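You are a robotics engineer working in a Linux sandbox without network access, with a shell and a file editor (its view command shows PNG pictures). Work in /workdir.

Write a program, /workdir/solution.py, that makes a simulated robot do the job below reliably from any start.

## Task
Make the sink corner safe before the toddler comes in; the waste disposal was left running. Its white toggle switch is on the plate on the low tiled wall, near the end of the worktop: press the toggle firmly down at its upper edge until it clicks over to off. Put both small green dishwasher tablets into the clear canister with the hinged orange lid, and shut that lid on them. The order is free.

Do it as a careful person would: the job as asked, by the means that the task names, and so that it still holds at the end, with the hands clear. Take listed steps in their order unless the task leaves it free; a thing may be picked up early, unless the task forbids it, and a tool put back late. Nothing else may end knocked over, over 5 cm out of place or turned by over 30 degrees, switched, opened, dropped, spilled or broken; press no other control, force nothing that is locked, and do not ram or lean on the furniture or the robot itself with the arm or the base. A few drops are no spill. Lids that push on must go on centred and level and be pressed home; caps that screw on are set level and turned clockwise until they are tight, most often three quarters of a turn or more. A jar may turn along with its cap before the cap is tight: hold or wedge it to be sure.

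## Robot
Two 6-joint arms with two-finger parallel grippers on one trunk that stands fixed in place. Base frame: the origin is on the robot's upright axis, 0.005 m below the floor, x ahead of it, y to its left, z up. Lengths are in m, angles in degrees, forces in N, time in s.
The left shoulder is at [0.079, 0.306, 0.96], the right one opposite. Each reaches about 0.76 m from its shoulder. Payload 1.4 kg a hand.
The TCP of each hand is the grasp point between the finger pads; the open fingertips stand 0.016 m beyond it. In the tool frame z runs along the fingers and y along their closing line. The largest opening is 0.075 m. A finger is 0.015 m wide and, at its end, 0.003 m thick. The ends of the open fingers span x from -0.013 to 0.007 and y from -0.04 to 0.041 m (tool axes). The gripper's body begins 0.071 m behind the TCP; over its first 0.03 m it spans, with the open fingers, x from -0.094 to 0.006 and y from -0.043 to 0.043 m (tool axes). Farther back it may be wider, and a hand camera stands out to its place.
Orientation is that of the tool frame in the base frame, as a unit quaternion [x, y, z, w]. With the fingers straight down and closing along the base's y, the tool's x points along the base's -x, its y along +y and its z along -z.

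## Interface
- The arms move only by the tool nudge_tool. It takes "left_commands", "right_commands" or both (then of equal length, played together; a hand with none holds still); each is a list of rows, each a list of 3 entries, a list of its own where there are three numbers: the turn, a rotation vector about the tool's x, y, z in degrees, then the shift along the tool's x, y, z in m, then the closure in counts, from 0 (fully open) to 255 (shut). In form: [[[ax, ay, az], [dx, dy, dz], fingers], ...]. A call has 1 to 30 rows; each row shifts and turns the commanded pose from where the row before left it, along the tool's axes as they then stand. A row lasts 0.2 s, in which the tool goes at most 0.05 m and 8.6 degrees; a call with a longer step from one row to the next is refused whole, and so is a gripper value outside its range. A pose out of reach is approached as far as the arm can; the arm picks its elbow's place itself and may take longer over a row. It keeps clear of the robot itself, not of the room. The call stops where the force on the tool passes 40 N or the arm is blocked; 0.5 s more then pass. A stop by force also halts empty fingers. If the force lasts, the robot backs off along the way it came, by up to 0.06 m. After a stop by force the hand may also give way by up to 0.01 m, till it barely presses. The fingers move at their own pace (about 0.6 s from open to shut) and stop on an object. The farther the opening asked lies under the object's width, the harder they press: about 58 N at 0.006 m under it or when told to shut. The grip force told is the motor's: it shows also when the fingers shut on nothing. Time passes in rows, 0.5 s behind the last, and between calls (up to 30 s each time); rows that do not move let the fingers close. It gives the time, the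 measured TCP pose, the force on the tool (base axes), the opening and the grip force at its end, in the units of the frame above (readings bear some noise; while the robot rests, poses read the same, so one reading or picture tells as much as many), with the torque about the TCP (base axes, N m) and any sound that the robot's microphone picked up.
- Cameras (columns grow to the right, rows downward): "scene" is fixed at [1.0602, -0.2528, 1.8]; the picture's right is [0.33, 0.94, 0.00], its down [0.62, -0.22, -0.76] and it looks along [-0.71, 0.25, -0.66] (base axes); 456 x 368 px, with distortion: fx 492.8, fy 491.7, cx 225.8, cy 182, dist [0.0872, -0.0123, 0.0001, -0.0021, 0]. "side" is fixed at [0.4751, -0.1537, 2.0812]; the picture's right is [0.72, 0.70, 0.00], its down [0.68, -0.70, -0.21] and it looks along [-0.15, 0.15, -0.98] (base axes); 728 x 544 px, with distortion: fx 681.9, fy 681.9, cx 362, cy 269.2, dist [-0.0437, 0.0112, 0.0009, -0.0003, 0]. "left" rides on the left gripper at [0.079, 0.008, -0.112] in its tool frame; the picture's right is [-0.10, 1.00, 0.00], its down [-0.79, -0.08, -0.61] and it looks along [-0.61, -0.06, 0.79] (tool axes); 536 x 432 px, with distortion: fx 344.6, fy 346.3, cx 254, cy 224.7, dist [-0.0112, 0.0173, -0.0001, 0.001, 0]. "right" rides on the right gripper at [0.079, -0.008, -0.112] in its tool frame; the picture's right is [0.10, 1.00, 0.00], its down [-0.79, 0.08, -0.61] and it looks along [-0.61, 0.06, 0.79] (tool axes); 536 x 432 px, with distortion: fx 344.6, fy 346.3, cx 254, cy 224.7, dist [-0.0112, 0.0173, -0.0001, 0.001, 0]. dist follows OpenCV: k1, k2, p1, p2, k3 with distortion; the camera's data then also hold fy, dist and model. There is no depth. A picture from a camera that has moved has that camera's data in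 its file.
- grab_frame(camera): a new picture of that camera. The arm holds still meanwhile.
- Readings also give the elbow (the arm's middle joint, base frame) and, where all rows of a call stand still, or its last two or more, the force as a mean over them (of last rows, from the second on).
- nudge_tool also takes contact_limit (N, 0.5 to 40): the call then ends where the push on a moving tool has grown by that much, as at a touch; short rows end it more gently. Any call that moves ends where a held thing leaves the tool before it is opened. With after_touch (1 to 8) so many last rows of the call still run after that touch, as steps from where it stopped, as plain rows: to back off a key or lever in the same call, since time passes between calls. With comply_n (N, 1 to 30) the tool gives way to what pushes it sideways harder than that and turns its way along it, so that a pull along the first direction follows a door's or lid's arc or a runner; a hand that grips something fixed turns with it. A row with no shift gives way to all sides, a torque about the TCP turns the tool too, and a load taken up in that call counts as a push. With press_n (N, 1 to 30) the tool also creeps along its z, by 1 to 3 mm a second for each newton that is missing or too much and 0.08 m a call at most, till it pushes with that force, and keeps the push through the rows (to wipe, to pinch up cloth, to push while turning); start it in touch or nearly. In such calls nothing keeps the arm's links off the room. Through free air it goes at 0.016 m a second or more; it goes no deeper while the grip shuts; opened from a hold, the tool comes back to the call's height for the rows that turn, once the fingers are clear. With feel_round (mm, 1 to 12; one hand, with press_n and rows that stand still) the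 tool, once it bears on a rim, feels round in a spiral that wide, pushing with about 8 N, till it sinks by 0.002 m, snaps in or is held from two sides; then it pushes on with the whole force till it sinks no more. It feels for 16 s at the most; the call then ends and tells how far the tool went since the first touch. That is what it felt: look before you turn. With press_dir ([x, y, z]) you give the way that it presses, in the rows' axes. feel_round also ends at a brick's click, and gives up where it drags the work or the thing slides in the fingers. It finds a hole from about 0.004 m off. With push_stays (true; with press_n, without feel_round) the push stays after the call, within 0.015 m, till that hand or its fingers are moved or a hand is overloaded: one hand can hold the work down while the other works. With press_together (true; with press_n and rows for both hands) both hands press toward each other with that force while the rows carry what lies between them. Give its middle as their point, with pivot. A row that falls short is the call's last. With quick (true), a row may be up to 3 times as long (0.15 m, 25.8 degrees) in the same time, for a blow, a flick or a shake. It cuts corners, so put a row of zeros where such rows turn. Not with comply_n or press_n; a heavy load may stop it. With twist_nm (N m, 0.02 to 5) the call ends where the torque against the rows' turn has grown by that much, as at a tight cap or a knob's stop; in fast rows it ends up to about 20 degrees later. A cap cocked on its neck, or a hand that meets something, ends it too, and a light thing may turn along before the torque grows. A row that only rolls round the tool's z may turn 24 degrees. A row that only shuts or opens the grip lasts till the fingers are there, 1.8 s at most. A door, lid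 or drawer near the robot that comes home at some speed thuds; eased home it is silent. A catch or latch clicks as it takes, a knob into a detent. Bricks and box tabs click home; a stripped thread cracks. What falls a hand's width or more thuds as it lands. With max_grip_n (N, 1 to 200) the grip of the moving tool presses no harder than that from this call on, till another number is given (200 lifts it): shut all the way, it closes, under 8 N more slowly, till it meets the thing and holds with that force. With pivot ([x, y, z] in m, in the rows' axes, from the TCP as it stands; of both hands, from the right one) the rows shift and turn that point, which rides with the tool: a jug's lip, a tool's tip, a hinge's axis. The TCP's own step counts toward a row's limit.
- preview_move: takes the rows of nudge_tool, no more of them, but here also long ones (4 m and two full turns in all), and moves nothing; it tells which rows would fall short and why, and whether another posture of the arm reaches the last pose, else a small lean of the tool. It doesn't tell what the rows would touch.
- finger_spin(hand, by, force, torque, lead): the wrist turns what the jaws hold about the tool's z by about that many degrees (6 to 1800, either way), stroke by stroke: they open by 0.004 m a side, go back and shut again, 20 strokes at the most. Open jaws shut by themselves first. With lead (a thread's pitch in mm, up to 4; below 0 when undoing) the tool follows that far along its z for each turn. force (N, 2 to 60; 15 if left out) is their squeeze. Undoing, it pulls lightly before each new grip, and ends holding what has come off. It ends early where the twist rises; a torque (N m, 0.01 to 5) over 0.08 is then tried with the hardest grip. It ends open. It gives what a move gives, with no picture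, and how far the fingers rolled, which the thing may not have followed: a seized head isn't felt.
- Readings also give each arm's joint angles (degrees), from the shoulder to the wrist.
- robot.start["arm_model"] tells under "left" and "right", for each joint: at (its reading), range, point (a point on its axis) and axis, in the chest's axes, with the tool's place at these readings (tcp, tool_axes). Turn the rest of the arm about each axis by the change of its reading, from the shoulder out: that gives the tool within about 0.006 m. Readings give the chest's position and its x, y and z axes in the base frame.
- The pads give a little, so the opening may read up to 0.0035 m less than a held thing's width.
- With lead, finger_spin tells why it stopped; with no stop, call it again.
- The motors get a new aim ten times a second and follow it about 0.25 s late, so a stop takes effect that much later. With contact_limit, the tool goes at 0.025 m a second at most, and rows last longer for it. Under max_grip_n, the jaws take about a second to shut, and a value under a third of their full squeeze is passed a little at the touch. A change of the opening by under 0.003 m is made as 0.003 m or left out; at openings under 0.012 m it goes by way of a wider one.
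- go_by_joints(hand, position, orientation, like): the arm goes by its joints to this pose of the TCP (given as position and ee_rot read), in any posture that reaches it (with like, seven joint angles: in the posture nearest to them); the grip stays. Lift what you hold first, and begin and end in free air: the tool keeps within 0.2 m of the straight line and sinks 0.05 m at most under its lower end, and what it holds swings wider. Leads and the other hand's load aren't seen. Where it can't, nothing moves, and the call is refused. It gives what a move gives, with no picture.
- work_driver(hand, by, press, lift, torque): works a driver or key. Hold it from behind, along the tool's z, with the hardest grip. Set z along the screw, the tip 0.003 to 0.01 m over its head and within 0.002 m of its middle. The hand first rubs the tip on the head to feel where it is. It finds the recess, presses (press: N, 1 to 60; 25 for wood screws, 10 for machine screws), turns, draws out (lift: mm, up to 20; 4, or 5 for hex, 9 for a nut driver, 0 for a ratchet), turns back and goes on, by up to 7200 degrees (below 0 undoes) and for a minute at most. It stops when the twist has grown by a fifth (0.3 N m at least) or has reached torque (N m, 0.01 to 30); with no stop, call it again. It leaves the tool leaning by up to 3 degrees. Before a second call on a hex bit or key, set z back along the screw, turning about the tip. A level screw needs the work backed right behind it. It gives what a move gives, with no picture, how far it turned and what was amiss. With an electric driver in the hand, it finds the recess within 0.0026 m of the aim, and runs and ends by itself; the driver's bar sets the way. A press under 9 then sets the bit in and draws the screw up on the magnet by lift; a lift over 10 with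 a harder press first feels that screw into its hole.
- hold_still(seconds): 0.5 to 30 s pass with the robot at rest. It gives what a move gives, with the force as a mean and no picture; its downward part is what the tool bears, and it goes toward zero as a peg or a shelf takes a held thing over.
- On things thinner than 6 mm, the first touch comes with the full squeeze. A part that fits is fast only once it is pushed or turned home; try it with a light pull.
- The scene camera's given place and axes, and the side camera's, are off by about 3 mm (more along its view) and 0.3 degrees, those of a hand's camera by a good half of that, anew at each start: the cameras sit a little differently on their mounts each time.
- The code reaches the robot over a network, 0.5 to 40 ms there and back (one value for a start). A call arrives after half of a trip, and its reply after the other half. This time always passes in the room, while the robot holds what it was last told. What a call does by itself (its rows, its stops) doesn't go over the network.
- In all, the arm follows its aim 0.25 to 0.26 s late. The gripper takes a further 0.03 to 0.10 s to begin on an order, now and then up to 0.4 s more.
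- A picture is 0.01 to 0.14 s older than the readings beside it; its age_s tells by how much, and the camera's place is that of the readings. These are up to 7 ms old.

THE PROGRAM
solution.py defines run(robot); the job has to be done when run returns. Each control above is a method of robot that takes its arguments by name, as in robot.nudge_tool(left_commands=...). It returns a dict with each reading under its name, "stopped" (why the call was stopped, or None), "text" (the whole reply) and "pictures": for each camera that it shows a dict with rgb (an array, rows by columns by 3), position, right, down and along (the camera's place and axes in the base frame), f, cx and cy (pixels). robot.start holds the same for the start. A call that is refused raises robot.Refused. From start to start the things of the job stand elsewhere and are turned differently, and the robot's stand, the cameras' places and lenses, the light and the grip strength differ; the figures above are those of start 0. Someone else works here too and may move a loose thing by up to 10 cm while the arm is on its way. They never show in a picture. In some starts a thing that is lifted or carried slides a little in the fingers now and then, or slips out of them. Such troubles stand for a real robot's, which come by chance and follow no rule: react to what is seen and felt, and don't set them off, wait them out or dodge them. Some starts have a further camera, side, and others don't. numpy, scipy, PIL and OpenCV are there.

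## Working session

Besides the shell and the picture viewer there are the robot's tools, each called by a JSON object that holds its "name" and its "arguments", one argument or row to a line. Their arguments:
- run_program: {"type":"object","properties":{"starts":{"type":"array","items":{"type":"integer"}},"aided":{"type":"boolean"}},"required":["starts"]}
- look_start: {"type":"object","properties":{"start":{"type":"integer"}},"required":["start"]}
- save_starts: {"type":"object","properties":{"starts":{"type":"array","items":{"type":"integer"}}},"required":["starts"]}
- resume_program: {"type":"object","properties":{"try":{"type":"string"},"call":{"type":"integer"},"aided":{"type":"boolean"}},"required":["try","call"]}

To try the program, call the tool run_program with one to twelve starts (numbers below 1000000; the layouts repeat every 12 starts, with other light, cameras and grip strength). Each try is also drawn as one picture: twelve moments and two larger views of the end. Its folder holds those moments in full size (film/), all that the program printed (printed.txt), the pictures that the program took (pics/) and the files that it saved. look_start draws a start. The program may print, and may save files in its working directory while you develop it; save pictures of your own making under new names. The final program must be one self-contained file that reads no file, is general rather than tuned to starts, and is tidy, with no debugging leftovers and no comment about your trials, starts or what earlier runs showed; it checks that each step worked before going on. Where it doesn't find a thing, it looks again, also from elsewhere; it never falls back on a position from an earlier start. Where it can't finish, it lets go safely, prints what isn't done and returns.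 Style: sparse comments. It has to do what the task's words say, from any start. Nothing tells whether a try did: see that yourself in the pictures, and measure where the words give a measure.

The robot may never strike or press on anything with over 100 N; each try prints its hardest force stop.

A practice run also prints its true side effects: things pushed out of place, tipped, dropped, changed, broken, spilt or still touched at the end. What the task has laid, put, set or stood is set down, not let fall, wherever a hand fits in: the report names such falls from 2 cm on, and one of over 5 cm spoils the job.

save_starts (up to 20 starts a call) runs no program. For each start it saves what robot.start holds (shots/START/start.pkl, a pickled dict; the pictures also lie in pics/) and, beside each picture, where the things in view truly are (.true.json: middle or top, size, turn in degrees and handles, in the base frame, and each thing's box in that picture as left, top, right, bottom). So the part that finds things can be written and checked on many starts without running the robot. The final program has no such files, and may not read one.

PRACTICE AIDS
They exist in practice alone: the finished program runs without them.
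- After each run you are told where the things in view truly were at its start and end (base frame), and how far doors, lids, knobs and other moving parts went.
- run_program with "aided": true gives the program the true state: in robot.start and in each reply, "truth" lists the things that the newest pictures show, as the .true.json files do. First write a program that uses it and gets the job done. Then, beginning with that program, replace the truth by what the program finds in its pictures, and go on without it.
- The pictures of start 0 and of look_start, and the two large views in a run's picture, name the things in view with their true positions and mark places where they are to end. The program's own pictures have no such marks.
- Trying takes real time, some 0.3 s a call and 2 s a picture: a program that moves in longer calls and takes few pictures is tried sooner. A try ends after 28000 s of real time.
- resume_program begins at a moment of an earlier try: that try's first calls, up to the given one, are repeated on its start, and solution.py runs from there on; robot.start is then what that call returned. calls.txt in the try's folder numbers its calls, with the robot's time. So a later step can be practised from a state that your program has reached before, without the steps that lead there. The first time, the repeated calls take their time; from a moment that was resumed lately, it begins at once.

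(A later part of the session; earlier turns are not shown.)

View /workdir/pics/a.png

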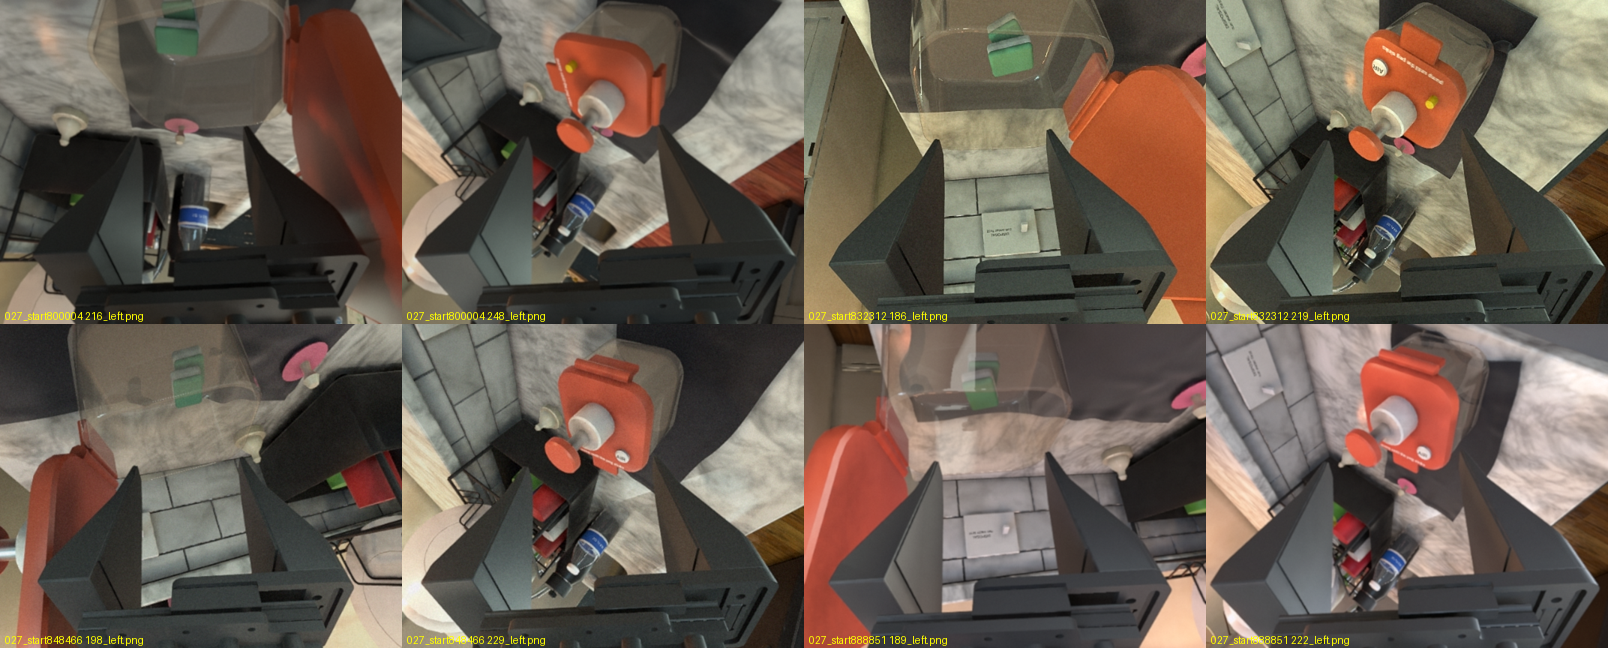

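View /workdir/runs/027_start840389/film.png

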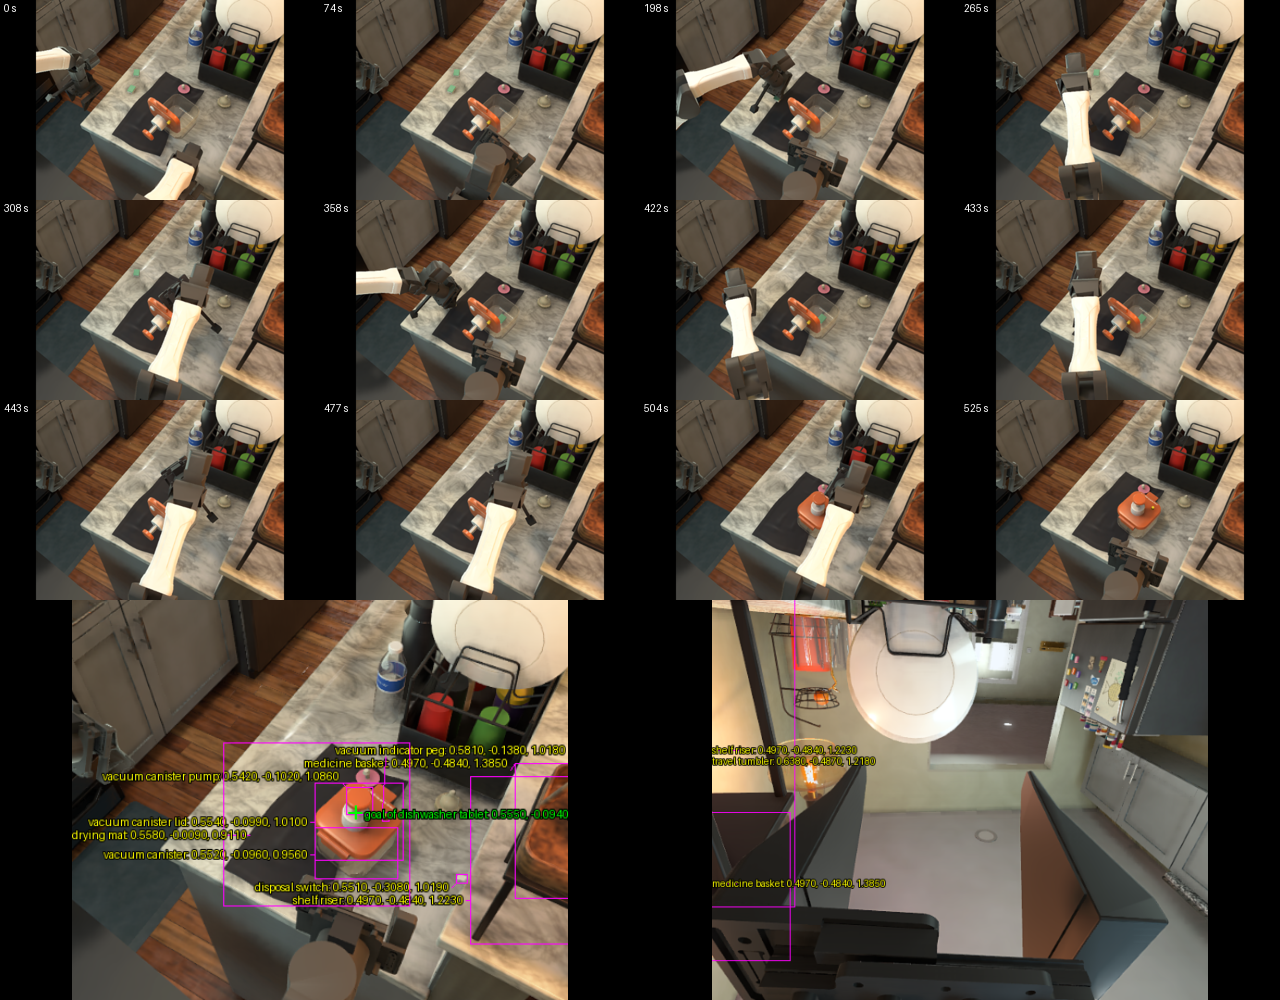

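{"name": "run_program", "arguments": {
  "starts": [300012,313345,326678,340011,353344,366677,380010,393343,406676,420009,433342,446675]
}}

```text
start 300012: the program ran to its end; ended at 397 s after 245 calls; force stops 0; side effects: none; picture: runs/028_start300012/film.png
truly, at the start (base frame, m): disposal switch middle [0.476, -0.261, 1.038], turned to 40.0 degrees (shut 0.0, open 40.0); dishwasher tablet middle [0.588, 0.18, 0.926], turned 57.0 degrees; vacuum canister middle [0.454, 0.03, 0.967], turned 20.0 degrees; dishwasher tablet middle [0.514, 0.233, 0.926], turned -48.0 degrees; vacuum canister lid middle [0.424, 0.112, 1.076], turned to 100.0 degrees (shut 0.0, open 100.0); dishwasher start button middle [0.398, 0.263, 0.794], slid to -0.0 (shut 0.0, open 0.002); vacuum canister pump middle [0.399, 0.179, 1.051], slid to -0.0 (shut 0.0, open 0.03); dishwasher program dial middle [0.676, 0.275, 0.8], turned to 0.0 degrees (shut 0.0, open 240.0); vacuum canister release button middle [0.453, 0.136, 1.105], slid to -0.0 (shut 0.0, open 0.004); vacuum indicator peg middle [0.385, 0.113, 1.104], slid to -0.0 (shut 0.0, open 0.01); drying mat middle [0.51, 0.042, 0.922], its own corners [[0.695, -0.065, 0.923], [0.7, 0.125, 0.923], [0.336, 0.143, 0.921], [0.325, -0.045, 0.922]], 97% lying open
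truly, at the end (base frame, m): disposal switch middle [0.476, -0.261, 1.029], turned to -0.0 degrees (shut 0.0, open 40.0); dishwasher tablet middle [0.464, 0.005, 0.952], turned 94.0 degrees; vacuum canister middle [0.454, 0.029, 0.967], turned 20.0 degrees; dishwasher tablet middle [0.459, 0.01, 0.937], turned 3.0 degrees; vacuum canister lid middle [0.455, 0.026, 1.022], turned to -0.0 degrees (shut 0.0, open 100.0); vacuum indicator peg middle [0.432, -0.014, 1.031], slid to -0.0 (shut 0.0, open 0.01); vacuum canister pump middle [0.451, 0.038, 1.097], slid to -0.0 (shut 0.0, open 0.03); vacuum canister release button middle [0.499, 0.011, 1.029], slid to -0.0 (shut 0.0, open 0.004); drying mat middle [0.51, 0.042, 0.922], its own corners [[0.694, -0.072, 0.923], [0.701, 0.128, 0.923], [0.337, 0.143, 0.921], [0.325, -0.046, 0.922]], 97% lying open; pacifier middle [0.658, 0.007, 0.943], turned 90.0 degrees; bottle nipple middle [0.68, -0.172, 0.946], turned 91.0 degrees; plastic cup middle [0.775, -0.08, 1.014], turned 91.0 degrees; shelf riser middle [0.403, -0.429, 1.233], turned 91.0 degrees; pill bottle middle [0.39, -0.387, 1.368], turned 106.0 degrees; pill bottle middle [0.436, -0.387, 1.376], turned 112.0 degrees; travel tumbler middle [0.543, -0.448, 1.228], turned 91.0 degrees
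truly, parts that move: disposal switch turns from 0 (shut) to 40 (open) degrees: 40 at the start, -0 to 40 on the way, -0 at the end; vacuum canister lid turns from 0 (shut) to 100 (open) degrees: 100 at the start, -0 to 100 on the way, -0 at the end; dishwasher start button slides from 0 (shut) to 2 (open) mm: -0 at the start, -0 to -0 on the way, -0 at the end; vacuum canister pump slides from 0 (shut) to 30 (open) mm: -0 at the start, -0 to -0 on the way, -0 at the end; dishwasher program dial turns from 0 (shut) to 240 (open) degrees: 0 at the start, 0 to 0 on the way, 0 at the end; vacuum canister release button slides from 0 (shut) to 4 (open) mm: -0 at the start, -0 to -0 on the way, -0 at the end; vacuum indicator peg slides from 0 (shut) to 10 (open) mm: -0 at the start, -0 to -0 on the way, -0 at the end; dishwasher power button slides from 0 (shut) to 2 (open) mm: -0 at the start, -0 to -0 on the way, -0 at the end

start 313345: the program ran to its end; ended at 353 s after 226 calls; force stops 0; side effects: none; picture: runs/028_start313345/film.png
truly, at the start (base frame, m): disposal switch middle [0.772, -0.047, 1.028], turned to 40.0 degrees (shut 0.0, open 40.0); dishwasher tablet middle [0.472, 0.307, 0.917], turned -165.0 degrees; vacuum canister middle [0.521, 0.079, 0.959], turned -47.0 degrees; dishwasher tablet middle [0.328, 0.228, 0.917], turned 80.0 degrees; vacuum canister lid middle [0.583, 0.138, 1.07], turned to 100.0 degrees (shut 0.0, open 100.0); dishwasher start button middle [0.328, 0.242, 0.785], slid to -0.0 (shut 0.0, open 0.002); dishwasher program dial middle [0.503, 0.458, 0.791], turned to 0.0 degrees (shut 0.0, open 240.0); drying mat middle [0.57, 0.17, 0.913], its own corners [[0.77, 0.244, 0.914], [0.62,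 0.369, 0.914], [0.385, 0.11, 0.912], [0.527, -0.015, 0.912]], 92% lying open; pacifier middle [0.687, 0.259, 0.934], turned 150.0 degrees; vacuum canister pump middle [0.636, 0.188, 1.046], slid to -0.0 (shut 0.0, open 0.03)
truly, at the end (base frame, m): disposal switch middle [0.772, -0.047, 1.02], turned to -0.0 degrees (shut 0.0, open 40.0); dishwasher tablet middle [0.521, 0.077, 0.928], turned 135.0 degrees; vacuum canister middle [0.521, 0.079, 0.959], turned -47.0 degrees; vacuum canister lid middle [0.518, 0.076, 1.013], turned to -0.0 degrees (shut 0.0, open 100.0); vacuum indicator peg middle [0.471, 0.081, 1.022], slid to -0.0 (shut 0.0, open 0.01); vacuum canister pump middle [0.526, 0.083, 1.089], slid to -0.0 (shut 0.0, open 0.03); drying mat middle [0.57, 0.17, 0.913], its own corners [[0.77, 0.244, 0.914], [0.62, 0.369, 0.914], [0.384, 0.11, 0.912], [0.527, -0.015, 0.912]], 92% lying open; vacuum canister release button middle [0.521, 0.029, 1.02], slid to -0.0 (shut 0.0, open 0.004); pacifier middle [0.687, 0.259, 0.934], turned 150.0 degrees
truly, parts that move: disposal switch turns from 0 (shut) to 40 (open) degrees: 40 at the start, -0 to 40 on the way, -0 at the end; vacuum canister lid turns from 0 (shut) to 100 (open) degrees: 100 at the start, -0 to 100 on the way, -0 at the end; dishwasher start button slides from 0 (shut) to 2 (open) mm: -0 at the start, -0 to -0 on the way, -0 at the end; dishwasher program dial turns from 0 (shut) to 240 (open) degrees: 0 at the start, 0 to 0 on the way, 0 at the end; vacuum canister pump slides from 0 (shut) to 30 (open) mm: -0 at the start, -0 to -0 on the way, -0 at the end; dishwasher power button slides from 0 (shut) to 2 (open) mm: -0 at the start, -0 to -0 on the way, -0 at the end; vacuum indicator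 peg slides from 0 (shut) to 10 (open) mm: -0 at the start, -0 to -0 on the way, -0 at the end; vacuum canister release button slides from 0 (shut) to 4 (open) mm: -0 at the start, -0 to -0 on the way, -0 at the end

start 326678: the program ran to its end; ended at 376 s after 231 calls; force stops 0; side effects: none; picture: runs/028_start326678/film.png
truly, at the start (base frame, m): disposal switch middle [0.793, -0.112, 1.041], turned to 40.0 degrees (shut 0.0, open 40.0); dishwasher tablet middle [0.624, 0.418, 0.929], turned 21.0 degrees; vacuum canister middle [0.61, 0.148, 0.97], turned 33.0 degrees; dishwasher tablet middle [0.514, 0.228, 0.929], turned 129.0 degrees; vacuum canister lid middle [0.562, 0.221, 1.08], turned to 100.0 degrees (shut 0.0, open 100.0); dishwasher start button middle [0.398, 0.241, 0.798], slid to -0.0 (shut 0.0, open 0.002); vacuum canister pump middle [0.523, 0.281, 1.054], slid to -0.0 (shut 0.0, open 0.03); vacuum indicator peg middle [0.524, 0.214, 1.107], slid to -0.0 (shut 0.0, open 0.01); dishwasher program dial middle [0.604, 0.428, 0.804], turned to 0.0 degrees (shut 0.0, open 240.0); vacuum canister release button middle [0.586, 0.251, 1.108], slid to -0.0 (shut 0.0, open 0.004); drying mat middle [0.631, 0.139, 0.925], its own corners [[0.842, 0.172, 0.927], [0.725, 0.328, 0.926], [0.424, 0.106, 0.924], [0.55, -0.051, 0.925]], 100% lying open; dishwasher power button middle [0.655, 0.458, 0.798], slid to -0.0 (shut 0.0, open 0.002)
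truly, at the end (base frame, m): disposal switch middle [0.793, -0.112, 1.032], turned to -0.0 degrees (shut 0.0, open 40.0); dishwasher tablet middle [0.632, 0.12, 0.94], turned 28.0 degrees; vacuum canister middle [0.611, 0.147, 0.97], turned 33.0 degrees; dishwasher tablet middle [0.61, 0.16, 0.945], turned -142.0 degrees; vacuum canister lid middle [0.612, 0.145, 1.025], turned to -0.0 degrees (shut 0.0, open 100.0); vacuum canister pump middle [0.606, 0.155, 1.1], slid to -0.0 (shut 0.0, open 0.03); vacuum indicator peg middle [0.598, 0.1, 1.034], slid to -0.0 (shut 0.0, open 0.01); vacuum canister release button middle [0.659, 0.139, 1.032], slid to -0.0 (shut 0.0, open 0.004); drying mat middle [0.631, 0.139, 0.925], its own corners [[0.842, 0.172, 0.927], [0.725, 0.328, 0.926], [0.424, 0.106, 0.924], [0.55, -0.051, 0.925]], 100% lying open; dishwasher program dial middle [0.604, 0.428, 0.804], turned to 0.0 degrees (shut 0.0, open 240.0); dishwasher power button middle [0.655, 0.458, 0.798], slid to -0.0 (shut 0.0, open 0.002); pacifier middle [0.76, 0.204, 0.944], turned 126.0 degrees
truly, parts that move: disposal switch turns from 0 (shut) to 40 (open) degrees: 40 at the start, -0 to 40 on the way, -0 at the end; vacuum canister lid turns from 0 (shut) to 100 (open) degrees: 100 at the start, -0 to 100 on the way, -0 at the end; dishwasher start button slides from 0 (shut) to 2 (open) mm: -0 at the start, -0 to -0 on the way, -0 at the end; vacuum canister pump slides from 0 (shut) to 30 (open) mm: -0 at the start, -0 to -0 on the way, -0 at the end; vacuum indicator peg slides from 0 (shut) to 10 (open) mm: -0 at the start, -0 to -0 on the way, -0 at the end; dishwasher program dial turns from 0 (shut) to 240 (open) degrees: 0 at the start, 0 to 0 on the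 way, 0 at the end; vacuum canister release button slides from 0 (shut) to 4 (open) mm: -0 at the start, -0 to -0 on the way, -0 at the end; dishwasher power button slides from 0 (shut) to 2 (open) mm: -0 at the start, -0 to -0 on the way, -0 at the end

start 340011: the program ran to its end; ended at 370 s after 240 calls; force stops 0; side effects: none; picture: runs/028_start340011/film.png
truly, at the start (base frame, m): disposal switch middle [0.551, -0.315, 1.042], turned to 40.0 degrees (shut 0.0, open 40.0); dishwasher tablet middle [0.671, 0.185, 0.93], turned 34.0 degrees; vacuum canister middle [0.507, 0.02, 0.972], turned -29.0 degrees; dishwasher tablet middle [0.46, 0.196, 0.93], turned -150.0 degrees; vacuum canister lid middle [0.549, 0.097, 1.081], turned to 100.0 degrees (shut 0.0, open 100.0); vacuum canister pump middle [0.584, 0.16, 1.054], slid to -0.0 (shut 0.0, open 0.03); vacuum indicator peg middle [0.525, 0.128, 1.108], slid to -0.0 (shut 0.0, open 0.01); vacuum canister release button middle [0.587, 0.091, 1.109], slid to -0.0 (shut 0.0, open 0.004); drying mat middle [0.598, -0.018, 0.926], its own corners [[0.782, -0.126, 0.928], [0.777, 0.074, 0.928], [0.451, 0.089, 0.926], [0.405, -0.097, 0.926]], 93% lying open; dishwasher program dial middle [0.766, 0.214, 0.805], turned to 0.0 degrees (shut 0.0, open 240.0); dishwasher power button middle [0.823, 0.204, 0.799], slid to -0.0 (shut 0.0, open 0.002)
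truly, at the end (base frame, m): disposal switch middle [0.551, -0.315, 1.034], turned to -0.0 degrees (shut 0.0, open 40.0); dishwasher tablet middle [0.525, 0.04, 0.941], turned 76.0 degrees; vacuum canister middle [0.506, 0.019, 0.972], turned -29.0 degrees; dishwasher tablet middle [0.499, 0.012, 0.944], turned 141.0 degrees; vacuum canister lid middle [0.505, 0.016, 1.026], turned to -0.0 degrees (shut 0.0, open 100.0); vacuum indicator peg middle [0.459, 0.008, 1.036], slid to -0.0 (shut 0.0, open 0.01); vacuum canister pump middle [0.511, 0.027, 1.102], slid to -0.0 (shut 0.0, open 0.03); shelf riser middle [0.473, -0.482, 1.238], turned 89.0 degrees; vacuum canister release button middle [0.522, -0.027, 1.033], slid to -0.0 (shut 0.0, open 0.004); pill bottle middle [0.462, -0.439, 1.373], turned 104.0 degrees; medicine basket middle [0.473, -0.482, 1.4], turned 89.0 degrees; pill bottle middle [0.507, -0.44, 1.38], turned 110.0 degrees; travel tumbler middle [0.613, -0.504, 1.233], turned 89.0 degrees; pill bottle cap middle [0.462, -0.439, 1.41], turned 104.0 degrees; drying mat middle [0.598, -0.018, 0.926], its own corners [[0.782, -0.126, 0.928], [0.777, 0.074, 0.928], [0.451, 0.089, 0.926], [0.405, -0.097, 0.926]], 93% lying open
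truly, parts that move: disposal switch turns from 0 (shut) to 40 (open) degrees: 40 at the start, -0 to 40 on the way, -0 at the end; vacuum canister lid turns from 0 (shut) to 100 (open) degrees: 100 at the start, -0 to 100 on the way, -0 at the end; vacuum canister pump slides from 0 (shut) to 30 (open) mm: -0 at the start, -0 to -0 on the way, -0 at the end; vacuum indicator peg slides from 0 (shut) to 10 (open) mm: -0 at the start, -0 to -0 on the way, -0 at the end; vacuum canister release button slides from 0 (shut) to 4 (open) mm: -0 at the start, -0 to -0 on the way, -0 at the end; dishwasher program dial turns from 0 (shut) to 240 (open) degrees: 0 at the start, 0 to 0 on the way, 0 at the end; dishwasher power button slides from 0 (shut) to 2 (open) mm: -0 at the start, -0 to -0 on the way, -0 at the end

start 353344: the program ran to its end; ended at 345 s after 221 calls; force stops 0; side effects: none; picture: runs/028_start353344/film.png
truly, at the start (base frame, m): disposal switch middle [0.812, -0.174, 1.026], turned to 40.0 degrees (shut 0.0, open 40.0); dishwasher tablet middle [0.605, 0.244, 0.914], turned -93.0 degrees; vacuum canister middle [0.579, 0.033, 0.955], turned -58.0 degrees; dishwasher tablet middle [0.439, 0.106, 0.914], turned -151.0 degrees; vacuum canister lid middle [0.654, 0.079, 1.065], turned to 100.0 degrees (shut 0.0, open 100.0); dishwasher start button middle [0.412, 0.172, 0.783], slid to -0.0 (shut 0.0, open 0.002); dishwasher program dial middle [0.615, 0.362, 0.789], turned to 0.0 degrees (shut 0.0, open 240.0); drying mat middle [0.647, 0.072, 0.91], its own corners [[0.857, 0.118, 0.913], [0.728, 0.264, 0.911], [0.455, 0.038, 0.91], [0.567, -0.121, 0.91]], 97% lying open; vacuum canister pump middle [0.715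, 0.117, 1.039], slid to -0.0 (shut 0.0, open 0.03); pacifier middle [0.773, 0.152, 0.931], turned 142.0 degrees
truly, at the end (base frame, m): disposal switch middle [0.812, -0.174, 1.018], turned to -0.0 degrees (shut 0.0, open 40.0); vacuum canister middle [0.577, 0.032, 0.955], turned -58.0 degrees; vacuum canister lid middle [0.575, 0.031, 1.01], turned to -0.0 degrees (shut 0.0, open 100.0); vacuum indicator peg middle [0.531, 0.045, 1.019], slid to -0.0 (shut 0.0, open 0.01); vacuum canister pump middle [0.586, 0.037, 1.085], slid to -0.0 (shut 0.0, open 0.03); vacuum canister release button middle [0.569, -0.016, 1.017], slid to -0.0 (shut 0.0, open 0.004); dishwasher program dial middle [0.615, 0.362, 0.789], turned to 0.0 degrees (shut 0.0, open 240.0); drying mat middle [0.646, 0.071, 0.91], its own corners [[0.857, 0.118, 0.913], [0.728, 0.264, 0.911], [0.454, 0.036, 0.91], [0.567, -0.121, 0.91]], 97% lying open
truly, parts that move: disposal switch turns from 0 (shut) to 40 (open) degrees: 40 at the start, -0 to 40 on the way, -0 at the end; vacuum canister lid turns from 0 (shut) to 100 (open) degrees: 100 at the start, -0 to 100 on the way, -0 at the end; dishwasher start button slides from 0 (shut) to 2 (open) mm: -0 at the start, -0 to -0 on the way, -0 at the end; dishwasher program dial turns from 0 (shut) to 240 (open) degrees: 0 at the start, 0 to 0 on the way, 0 at the end; vacuum canister pump slides from 0 (shut) to 30 (open) mm: -0 at the start, -0 to -0 on the way, -0 at the end; dishwasher power button slides from 0 (shut) to 2 (open) mm: -0 at the start, -0 to -0 on the way, -0 at the end; vacuum indicator peg slides from 0 (shut) to 10 (open) mm: -0 at the start, -0 to -0 on the way, -0 at the end; vacuum canister release button slides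 from 0 (shut) to 4 (open) mm: -0 at the start, -0 to -0 on the way, -0 at the end

start 366677: the program ran to its end; ended at 400 s after 237 calls; force stops 0; side effects: none; picture: runs/028_start366677/film.png
truly, at the start (base frame, m): disposal switch middle [0.495, -0.265, 1.039], turned to 40.0 degrees (shut 0.0, open 40.0); dishwasher tablet middle [0.598, 0.235, 0.927], turned 33.0 degrees; vacuum canister middle [0.493, -0.052, 0.967], turned 82.0 degrees; dishwasher tablet middle [0.515, 0.193, 0.927], turned 12.0 degrees; vacuum canister lid middle [0.406, -0.045, 1.077], turned to 100.0 degrees (shut 0.0, open 100.0); dishwasher start button middle [0.359, 0.247, 0.796], slid to -0.0 (shut 0.0, open 0.002); vacuum canister release button middle [0.399, -0.009, 1.107], slid to -0.0 (shut 0.0, open 0.004); vacuum canister pump middle [0.335, -0.033, 1.051], slid to -0.0 (shut 0.0, open 0.03); shelf riser middle [0.441, -0.44, 1.235], turned 97.0 degrees; drying mat middle [0.503, 0.036, 0.923], its own corners [[0.695, -0.056, 0.925], [0.685, 0.138, 0.924], [0.308, 0.116, 0.923], [0.347, -0.082, 0.923]], 96% lying open; cocoa tin middle [-0.083, -0.622, 1.03], turned -145.0 degrees; medicine basket middle [0.441, -0.44, 1.397], turned 97.0 degrees; pill bottle middle [0.424, -0.4, 1.37], turned 112.0 degrees; pill bottle middle [0.432, -0.493, 1.377], turned 94.0 degrees; vacuum indicator peg middle [0.386, -0.08, 1.103], slid to -0.0 (shut 0.0, open 0.01); travel tumbler middle [0.583, -0.443, 1.23], turned 97.0 degrees
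truly, at the end (base frame, m): disposal switch middle [0.495, -0.265, 1.031], turned to -0.0 degrees (shut 0.0, open 40.0); vacuum canister middle [0.494, -0.052, 0.967], turned 82.0 degrees; vacuum canister lid middle [0.496, -0.056, 1.022], turned to -0.0 degrees (shut 0.0, open 100.0); vacuum canister pump middle [0.484, -0.058, 1.097], slid to -0.0 (shut 0.0, open 0.03); vacuum indicator peg middle [0.521, -0.096, 1.029], slid to -0.0 (shut 0.0, open 0.01); vacuum canister release button middle [0.531, -0.025, 1.031], slid to -0.0 (shut 0.0, open 0.004); pill bottle middle [0.424, -0.4, 1.37], turned 112.0 degrees; drying mat middle [0.503, 0.036, 0.923], its own corners [[0.694, -0.056, 0.925], [0.685, 0.138, 0.924], [0.308, 0.116, 0.923], [0.347, -0.082, 0.923]], 96% lying open; shelf riser middle [0.441, -0.44, 1.235], turned 97.0 degrees; pill bottle middle [0.47, -0.394, 1.377], turned 118.0 degrees; pill bottle cap middle [0.424, -0.4, 1.407], turned 112.0 degrees; medicine basket middle [0.441, -0.44, 1.397], turned 97.0 degrees; pill bottle cap middle [0.47, -0.394, 1.422], turned 118.0 degrees; pill bottle middle [0.426, -0.447, 1.387], turned 97.0 degrees; pill bottle middle [0.47, -0.441, 1.372], turned 122.0 degrees; pill bottle cap middle [0.47, -0.441, 1.412], turned 122.0 degrees
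truly, parts that move: disposal switch turns from 0 (shut) to 40 (open) degrees: 40 at the start, -0 to 40 on the way, -0 at the end; vacuum canister lid turns from 0 (shut) to 100 (open) degrees: 100 at the start, -0 to 100 on the way, -0 at the end; dishwasher start button slides from 0 (shut) to 2 (open) mm: -0 at the start, -0 to -0 on the way, -0 at the end; vacuum canister release button slides from 0 (shut) to 4 (open) mm: -0 at the start, -0 to -0 on the way, -0 at the end; vacuum canister pump slides from 0 (shut) to 30 (open) mm: -0 at the start, -0 to -0 on the way, -0 at the end; vacuum indicator peg slides from 0 (shut) to 10 (open) mm: -0 at the start, -0 to -0 on the way, -0 at the end; dishwasher program dial turns from 0 (shut) to 240 (open) degrees: 0 at the start, 0 to 0 on the way, 0 at the end

start 380010: the program ran to its end; ended at 359 s after 219 calls; force stops 0; side effects: none; picture: runs/028_start380010/film.png
truly, at the start (base frame, m): disposal switch middle [0.767, -0.036, 1.036], turned to 40.0 degrees (shut 0.0, open 40.0); dishwasher tablet middle [0.56, 0.472, 0.924], turned -171.0 degrees; vacuum canister middle [0.617, 0.175, 0.966], turned 144.0 degrees; dishwasher tablet middle [0.475, 0.321, 0.924], turned 68.0 degrees; vacuum canister lid middle [0.564, 0.105, 1.075], turned to 100.0 degrees (shut 0.0, open 100.0); dishwasher start button middle [0.364, 0.307, 0.793], slid to -0.0 (shut 0.0, open 0.002); dishwasher program dial middle [0.565, 0.499, 0.799], turned to 0.0 degrees (shut 0.0, open 240.0); drying mat middle [0.605, 0.211, 0.92], its own corners [[0.809, 0.242, 0.921], [0.688, 0.403, 0.921], [0.404, 0.159, 0.92], [0.55, 0.02, 0.92]], 96% lying open; tea box middle [0.449, -0.683, 0.872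], turned -137.0 degrees; cocoa tin middle [0.496, -0.659, 1.027], turned -111.0 degrees; vacuum canister pump middle [0.522, 0.047, 1.05], slid to -0.0 (shut 0.0, open 0.03); vacuum canister release button middle [0.528, 0.117, 1.103], slid to -0.0 (shut 0.0, open 0.004); crumb tin middle [0.414, -0.722, 1.027], turned -155.0 degrees
truly, at the end (base frame, m): disposal switch middle [0.767, -0.036, 1.028], turned to -0.0 degrees (shut 0.0, open 40.0); vacuum canister middle [0.617, 0.175, 0.966], turned 144.0 degrees; vacuum canister lid middle [0.619, 0.178, 1.02], turned to -0.0 degrees (shut 0.0, open 100.0); vacuum canister release button middle [0.608, 0.224, 1.027], slid to -0.0 (shut 0.0, open 0.004); vacuum canister pump middle [0.612, 0.169, 1.096], slid to -0.0 (shut 0.0, open 0.03); drying mat middle [0.605, 0.21, 0.92], its own corners [[0.809, 0.242, 0.921], [0.688, 0.403, 0.921], [0.404, 0.159, 0.92], [0.549, 0.02, 0.92]], 96% lying open; vacuum indicator peg middle [0.666, 0.181, 1.03], slid to -0.0 (shut 0.0, open 0.01); cocoa tin middle [0.496, -0.659, 1.027], turned -111.0 degrees; dishwasher program dial middle [0.565, 0.499, 0.799], turned to 0.0 degrees (shut 0.0, open 240.0); pacifier middle [0.734, 0.275, 0.941], turned 129.0 degrees; crumb tin middle [0.414, -0.722, 1.027], turned -155.0 degrees; tea box middle [0.449, -0.683, 0.872], turned -137.0 degrees
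truly, parts that move: disposal switch turns from 0 (shut) to 40 (open) degrees: 40 at the start, -0 to 40 on the way, -0 at the end; vacuum canister lid turns from 0 (shut) to 100 (open) degrees: 100 at the start, -0 to 100 on the way, -0 at the end; dishwasher start button slides from 0 (shut) to 2 (open) mm: -0 at the start, -0 to -0 on the way, -0 at the end; dishwasher program dial turns from 0 (shut) to 240 (open) degrees: 0 at the start, 0 to 0 on the way, 0 at the end; vacuum canister pump slides from 0 (shut) to 30 (open) mm: -0 at the start, -0 to -0 on the way, -0 at the end; vacuum canister release button slides from 0 (shut) to 4 (open) mm: -0 at the start, -0 to -0 on the way, -0 at the end; vacuum indicator peg slides from 0 (shut) to 10 (open) mm: -0 at the start, -0 to -0 on the way, -0 at the end; dishwasher power button slides from 0 (shut) to 2 (open) mm: -0 at the start, -0 to -0 on the way, -0 at the end

start 393343: the program ran to its end; ended at 382 s after 228 calls; force stops 0; side effects: none; picture: runs/028_start393343/film.png
truly, at the start (base frame, m): disposal switch middle [0.495, -0.325, 1.025], turned to 40.0 degrees (shut 0.0, open 40.0); dishwasher tablet middle [0.699, 0.192, 0.913], turned 121.0 degrees; vacuum canister middle [0.451, -0.013, 0.955], turned -154.0 degrees; dishwasher tablet middle [0.507, 0.179, 0.913], turned -119.0 degrees; vacuum canister lid middle [0.49, -0.092, 1.064], turned to 100.0 degrees (shut 0.0, open 100.0); dishwasher start button middle [0.395, 0.195, 0.782], slid to -0.0 (shut 0.0, open 0.002); dishwasher program dial middle [0.673, 0.218, 0.788], turned to 0.0 degrees (shut 0.0, open 240.0); drying mat middle [0.519, -0.026, 0.909], its own corners [[0.713, -0.115, 0.911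], [0.695, 0.078, 0.91], [0.347, 0.068, 0.909], [0.347, -0.131, 0.909]], 93% lying open; dishwasher power button middle [0.731, 0.212, 0.782], slid to -0.0 (shut 0.0, open 0.002); pacifier middle [0.66, -0.044, 0.929], turned 98.0 degrees; tea box middle [-0.158, -0.631, 0.861], turned -176.0 degrees
truly, at the end (base frame, m): disposal switch middle [0.495, -0.325, 1.017], turned to -0.0 degrees (shut 0.0, open 40.0); dishwasher tablet middle [0.472, -0.026, 0.931], turned 121.0 degrees; vacuum canister middle [0.451, -0.012, 0.954], turned -154.0 degrees; dishwasher tablet middle [0.455, 0.001, 0.924], turned -147.0 degrees; vacuum canister lid middle [0.449, -0.009, 1.009], turned to -0.0 degrees (shut 0.0, open 100.0); vacuum canister pump middle [0.455, -0.02, 1.084], slid to -0.0 (shut 0.0, open 0.03); vacuum canister release button middle [0.404, 0.002, 1.016], slid to -0.0 (shut 0.0, open 0.004); vacuum indicator peg middle [0.469, 0.033, 1.018], slid to -0.0 (shut 0.0, open 0.01); dishwasher start button middle [0.395, 0.195, 0.782], slid to -0.0 (shut 0.0, open 0.002); pill bottle middle [0.415, -0.455, 1.356], turned 108.0 degrees; pill bottle middle [0.461, -0.453, 1.363], turned 114.0 degrees; shelf riser middle [0.429, -0.497, 1.221], turned 93.0 degrees; pill bottle cap middle [0.415, -0.455, 1.393], turned 108.0 degrees; medicine basket middle [0.429, -0.497, 1.383], turned 93.0 degrees; pill bottle cap middle [0.461, -0.453, 1.408], turned 114.0 degrees; pill bottle middle [0.413, -0.502, 1.373], turned 93.0 degrees
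truly, parts that move: disposal switch turns from 0 (shut) to 40 (open) degrees: 40 at the start, -0 to 40 on the way, -0 at the end; vacuum canister lid turns from 0 (shut) to 100 (open) degrees: 100 at the start, -0 to 100 on the way, -0 at the end; dishwasher start button slides from 0 (shut) to 2 (open) mm: -0 at the start, -0 to -0 on the way, -0 at the end; dishwasher program dial turns from 0 (shut) to 240 (open) degrees: 0 at the start, 0 to 0 on the way, 0 at the end; dishwasher power button slides from 0 (shut) to 2 (open) mm: -0 at the start, -0 to -0 on the way, -0 at the end; vacuum canister pump slides from 0 (shut) to 30 (open) mm: -0 at the start, -0 to -0 on the way, -0 at the end; vacuum canister release button slides from 0 (shut) to 4 (open) mm: -0 at the start, -0 to -0 on the way, -0 at the end; vacuum indicator peg slides from 0 (shut) to 10 (open) mm: -0 at the start, -0 to -0 on the way, -0 at the end

start 406676: the program ran to its end; ended at 388 s after 227 calls; force stops 0; side effects: none; picture: runs/028_start406676/film.png
truly, at the start (base frame, m): disposal switch middle [0.494, -0.308, 1.028], turned to 40.0 degrees (shut 0.0, open 40.0); dishwasher tablet middle [0.591, 0.204, 0.916], turned -16.0 degrees; vacuum canister middle [0.53, 0.054, 0.958], turned -28.0 degrees; dishwasher tablet middle [0.389, 0.163, 0.916], turned 180.0 degrees; vacuum canister lid middle [0.57, 0.133, 1.066], turned to 100.0 degrees (shut 0.0, open 100.0); vacuum canister pump middle [0.604, 0.197, 1.04], slid to -0.0 (shut 0.0, open 0.03); vacuum canister release button middle [0.608, 0.128, 1.095], slid to -0.0 (shut 0.0, open 0.004); drying mat middle [0.558, -0.009, 0.912], its own corners [[0.732, -0.133, 0.914], [0.751, 0.064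, 0.914], [0.413, 0.109, 0.912], [0.363, -0.084, 0.912]], 95% lying open; dishwasher program dial middle [0.74, 0.208, 0.791], turned to 0.0 degrees (shut 0.0, open 240.0)
truly, at the end (base frame, m): disposal switch middle [0.494, -0.308, 1.02], turned to -0.0 degrees (shut 0.0, open 40.0); dishwasher tablet middle [0.51, 0.023, 0.933], turned 6.0 degrees; vacuum canister middle [0.529, 0.053, 0.958], turned -28.0 degrees; dishwasher tablet middle [0.538, 0.044, 0.927], turned 153.0 degrees; vacuum canister lid middle [0.528, 0.051, 1.012], turned to -0.0 degrees (shut 0.0, open 100.0); vacuum indicator peg middle [0.482, 0.042, 1.021], slid to -0.0 (shut 0.0, open 0.01); vacuum canister release button middle [0.546, 0.008, 1.019], slid to -0.0 (shut 0.0, open 0.004); vacuum canister pump middle [0.533, 0.062, 1.087], slid to -0.0 (shut 0.0, open 0.03); drying mat middle [0.558, -0.009, 0.912], its own corners [[0.732, -0.133, 0.914], [0.751, 0.064, 0.914], [0.413, 0.109, 0.912], [0.363, -0.084, 0.912]], 95% lying open; pacifier middle [0.7, -0.056, 0.934], turned 93.0 degrees; bottle nipple middle [0.705, -0.237, 0.936], turned 86.0 degrees; shelf riser middle [0.406, -0.47, 1.224], turned 86.0 degrees; pill bottle middle [0.398, -0.427, 1.359], turned 101.0 degrees; pill bottle middle [0.443, -0.43, 1.366], turned 107.0 degrees; plastic cup middle [0.807, -0.154, 1.005], turned 86.0 degrees; travel tumbler middle [0.544, -0.501, 1.219], turned 86.0 degrees
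truly, parts that move: disposal switch turns from 0 (shut) to 40 (open) degrees: 40 at the start, -0 to 40 on the way, -0 at the end; vacuum canister lid turns from 0 (shut) to 100 (open) degrees: 100 at the start, -0 to 100 on the way, -0 at the end; vacuum canister pump slides from 0 (shut) to 30 (open) mm: -0 at the start, -0 to -0 on the way, -0 at the end; vacuum canister release button slides from 0 (shut) to 4 (open) mm: -0 at the start, -0 to -0 on the way, -0 at the end; dishwasher program dial turns from 0 (shut) to 240 (open) degrees: 0 at the start, 0 to 0 on the way, 0 at the end; white pantry lower left door turns from 0 (shut) to 100 (open) degrees: 0 at the start, 0 to 0 on the way, 0 at the end; vacuum indicator peg slides from 0 (shut) to 10 (open) mm: -0 at the start, -0 to -0 on the way, -0 at the end

start 420009: the program ran to its end; ended at 343 s after 216 calls; force stops 0; side effects: none; picture: runs/028_start420009/film.png
truly, at the start (base frame, m): disposal switch middle [0.759, -0.064, 1.028], turned to 40.0 degrees (shut 0.0, open 40.0); dishwasher tablet middle [0.57, 0.47, 0.916], turned 90.0 degrees; vacuum canister middle [0.572, 0.038, 0.956], turned -6.0 degrees; dishwasher tablet middle [0.372, 0.24, 0.916], turned -119.0 degrees; vacuum canister lid middle [0.583, 0.123, 1.067], turned to 100.0 degrees (shut 0.0, open 100.0); dishwasher start button middle [0.347, 0.268, 0.785], slid to -0.0 (shut 0.0, open 0.002); dishwasher program dial middle [0.543, 0.465, 0.791], turned to 0.0 degrees (shut 0.0, open 240.0); drying mat middle [0.583, 0.18, 0.911], its own corners [[0.793, 0.226, 0.913], [0.668, 0.376, 0.913], [0.379, 0.132, 0.911], [0.512, -0.019, 0.911]], 100% lying open; vacuum canister pump middle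 [0.59, 0.195, 1.043], slid to -0.0 (shut 0.0, open 0.03); pacifier middle [0.711, 0.255, 0.931], turned 132.0 degrees; vacuum indicator peg middle [0.55, 0.141, 1.096], slid to -0.0 (shut 0.0, open 0.01); vacuum canister release button middle [0.621, 0.131, 1.095], slid to -0.0 (shut 0.0, open 0.004); dishwasher door middle [0.546, 0.404, 0.471], turned to -0.0 degrees (shut 0.0, open 88.0)
truly, at the end (base frame, m): disposal switch middle [0.759, -0.064, 1.019], turned to -0.0 degrees (shut 0.0, open 40.0); vacuum canister middle [0.572, 0.037, 0.956], turned -6.0 degrees; dishwasher tablet middle [0.57, 0.014, 0.925], turned 171.0 degrees; vacuum canister lid middle [0.573, 0.033, 1.01], turned to -0.0 degrees (shut 0.0, open 100.0); drying mat middle [0.583, 0.18, 0.911], its own corners [[0.793, 0.226, 0.913], [0.668, 0.376, 0.913], [0.379, 0.132, 0.911], [0.512, -0.019, 0.91]], 100% lying open; vacuum canister pump middle [0.577, 0.043, 1.086], slid to -0.0 (shut 0.0, open 0.03); vacuum indicator peg middle [0.535, 0.007, 1.02], slid to -0.0 (shut 0.0, open 0.01); pacifier middle [0.711, 0.255, 0.931], turned 132.0 degrees; vacuum canister release button middle [0.606, -0.001, 1.015], slid to -0.0 (shut 0.0, open 0.004)
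truly, parts that move: disposal switch turns from 0 (shut) to 40 (open) degrees: 40 at the start, -0 to 40 on the way, -0 at the end; vacuum canister lid turns from 0 (shut) to 100 (open) degrees: 100 at the start, -0 to 100 on the way, -0 at the end; dishwasher start button slides from 0 (shut) to 2 (open) mm: -0 at the start, -0 to -0 on the way, -0 at the end; dishwasher program dial turns from 0 (shut) to 240 (open) degrees: 0 at the start, 0 to 0 on the way, 0 at the end; vacuum canister pump slides from 0 (shut) to 30 (open) mm: -0 at the start, -0 to -0 on the way, -0 at the end; vacuum indicator peg slides from 0 (shut) to 10 (open) mm: -0 at the start, -0 to -0 on the way, -0 at the end; vacuum canister release button slides from 0 (shut) to 4 (open) mm: -0 at the start, -0 to -0 on the way, -0 at the end; dishwasher door turns from 0 (shut) to 88 (open) degrees: -0 at the start, -0 to -0 on the way, -0 at the end

start 433342: the program ran to its end; ended at 356 s after 210 calls; force stops 0; side effects: none; picture: runs/028_start433342/film.png
truly, at the start (base frame, m): disposal switch middle [0.553, -0.251, 1.036], turned to 40.0 degrees (shut 0.0, open 40.0); dishwasher tablet middle [0.666, 0.255, 0.925], turned 126.0 degrees; vacuum canister middle [0.498, -0.039, 0.966], turned -121.0 degrees; dishwasher tablet middle [0.562, 0.265, 0.925], turned -40.0 degrees; vacuum canister lid middle [0.574, -0.089, 1.072], turned to 100.0 degrees (shut 0.0, open 100.0); dishwasher start button middle [0.436, 0.265, 0.793], slid to -0.0 (shut 0.0, open 0.002); shelf riser middle [0.492, -0.425, 1.232], turned 95.0 degrees; drying mat middle [0.57, 0.047, 0.92], its own corners [[0.762, -0.049, 0.922], [0.755, 0.151, 0.922], [0.377, 0.133, 0.92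], [0.4, -0.068, 0.92]], 100% lying open; medicine basket middle [0.492, -0.425, 1.394], turned 95.0 degrees; pill bottle middle [0.483, -0.524, 1.367], turned 119.0 degrees; pill bottle middle [0.477, -0.384, 1.367], turned 110.0 degrees; pill bottle middle [0.482, -0.477, 1.375], turned 92.0 degrees; pill bottle middle [0.477, -0.431, 1.385], turned 95.0 degrees; drink flask middle [0.597, -0.592, 1.25], turned 95.0 degrees; pill bottle middle [0.521, -0.427, 1.37], turned 120.0 degrees; travel tumbler middle [0.634, -0.433, 1.227], turned 95.0 degrees
truly, at the end (base frame, m): disposal switch middle [0.553, -0.251, 1.028], turned to -0.0 degrees (shut 0.0, open 40.0); dishwasher tablet middle [0.504, -0.04, 0.95], turned 146.0 degrees; vacuum canister middle [0.497, -0.038, 0.965], turned -121.0 degrees; dishwasher tablet middle [0.496, -0.048, 0.935], turned -23.0 degrees; vacuum canister lid middle [0.495, -0.039, 1.02], turned to -0.0 degrees (shut 0.0, open 100.0); vacuum canister release button middle [0.451, -0.054, 1.027], slid to -0.0 (shut 0.0, open 0.004); dishwasher start button middle [0.436, 0.265, 0.793], slid to -0.0 (shut 0.0, open 0.002); vacuum indicator peg middle [0.488, 0.007, 1.031], slid to -0.0 (shut 0.0, open 0.01); vacuum canister pump middle [0.506, -0.047, 1.095], slid to -0.0 (shut 0.0, open 0.03); shelf riser middle [0.492, -0.425, 1.232], turned 95.0 degrees; drying mat middle [0.57, 0.047, 0.92], its own corners [[0.762, -0.049, 0.922], [0.755, 0.151, 0.922], [0.377, 0.133, 0.92], [0.399, -0.068, 0.921]], 100% lying open; pill bottle middle [0.477, -0.384, 1.367], turned 110.0 degrees; medicine basket middle [0.492, -0.425, 1.394], turned 95.0 degrees; pill bottle middle [0.477, -0.431, 1.385], turned 95.0 degrees; pill bottle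 middle [0.522, -0.38, 1.375], turned 116.0 degrees; travel tumbler middle [0.634, -0.433, 1.227], turned 95.0 degrees
truly, parts that move: disposal switch turns from 0 (shut) to 40 (open) degrees: 40 at the start, -0 to 40 on the way, -0 at the end; vacuum canister lid turns from 0 (shut) to 100 (open) degrees: 100 at the start, -0 to 100 on the way, -0 at the end; dishwasher start button slides from 0 (shut) to 2 (open) mm: -0 at the start, -0 to -0 on the way, -0 at the end; vacuum canister pump slides from 0 (shut) to 30 (open) mm: -0 at the start, -0 to -0 on the way, -0 at the end; dishwasher program dial turns from 0 (shut) to 240 (open) degrees: 0 at the start, 0 to 0 on the way, 0 at the end; dishwasher power button slides from 0 (shut) to 2 (open) mm: -0 at the start, -0 to -0 on the way, -0 at the end; vacuum canister release button slides from 0 (shut) to 4 (open) mm: -0 at the start, -0 to -0 on the way, -0 at the end; vacuum indicator peg slides from 0 (shut) to 10 (open) mm: -0 at the start, -0 to -0 on the way, -0 at the end

start 446675: the program ran to its end; ended at 445 s after 273 calls; force stops 0; side effects: none; picture: runs/028_start446675/film.png
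truly, at the start (base frame, m): disposal switch middle [0.643, -0.313, 1.043], turned to 40.0 degrees (shut 0.0, open 40.0); dishwasher tablet middle [0.827, 0.197, 0.931], turned 150.0 degrees; vacuum canister middle [0.559, -0.018, 0.972], turned 93.0 degrees; dishwasher tablet middle [0.6, 0.121, 0.931], turned 125.0 degrees; vacuum canister lid middle [0.471, -0.023, 1.081], turned to 100.0 degrees (shut 0.0, open 100.0); vacuum canister pump middle [0.399, -0.027, 1.055], slid to -0.0 (shut 0.0, open 0.03); drying mat middle [0.675, -0.015, 0.927], its own corners [[0.863, -0.118, 0.929], [0.862, 0.075, 0.928], [0.499, 0.073, 0.927], [0.503, -0.111, 0.928]], 94% lying open; cocoa tin middle [0.024, -0.593, 1.034], turned -153.0 degrees
truly, at the end (base frame, m): disposal switch middle [0.643, -0.313, 1.035], turned to -0.0 degrees (shut 0.0, open 40.0); dishwasher tablet middle [0.595, -0.018, 0.957], turned 111.0 degrees; vacuum canister middle [0.56, -0.018, 0.972], turned 93.0 degrees; dishwasher tablet middle [0.598, -0.023, 0.942], turned 99.0 degrees; vacuum canister lid middle [0.563, -0.018, 1.027], turned to -0.0 degrees (shut 0.0, open 100.0); vacuum canister pump middle [0.551, -0.019, 1.102], slid to -0.0 (shut 0.0, open 0.03); vacuum indicator peg middle [0.595, -0.052, 1.036], slid to -0.0 (shut 0.0, open 0.01); vacuum canister release button middle [0.591, 0.02, 1.034], slid to -0.0 (shut 0.0, open 0.004); shelf riser middle [0.567, -0.48, 1.239], turned 90.0 degrees; pill bottle middle [0.555, -0.438, 1.374], turned 105.0 degrees; medicine basket middle [0.567, -0.48, 1.401], turned 90.0 degrees; pill bottle middle [0.551, -0.484, 1.391], turned 89.0 degrees; pill bottle middle [0.601, -0.438, 1.381], turned 111.0 degrees; pill bottle cap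 middle [0.555, -0.438, 1.411], turned 105.0 degrees; pill bottle middle [0.595, -0.484, 1.376], turned 115.0 degrees; pill bottle middle [0.551, -0.531, 1.381], turned 86.0 degrees
truly, parts that move: disposal switch turns from 0 (shut) to 40 (open) degrees: 40 at the start, -0 to 40 on the way, -0 at the end; vacuum canister lid turns from 0 (shut) to 100 (open) degrees: 100 at the start, -0 to 100 on the way, -0 at the end; vacuum canister pump slides from 0 (shut) to 30 (open) mm: -0 at the start, -0 to -0 on the way, -0 at the end; vacuum indicator peg slides from 0 (shut) to 10 (open) mm: -0 at the start, -0 to -0 on the way, -0 at the end; dishwasher program dial turns from 0 (shut) to 240 (open) degrees: 0 at the start, 0 to 0 on the way, 0 at the end; vacuum canister release button slides from 0 (shut) to 4 (open) mm: -0 at the start, -0 to -0 on the way, -0 at the end
store_tablets: something holds the left hand back
```

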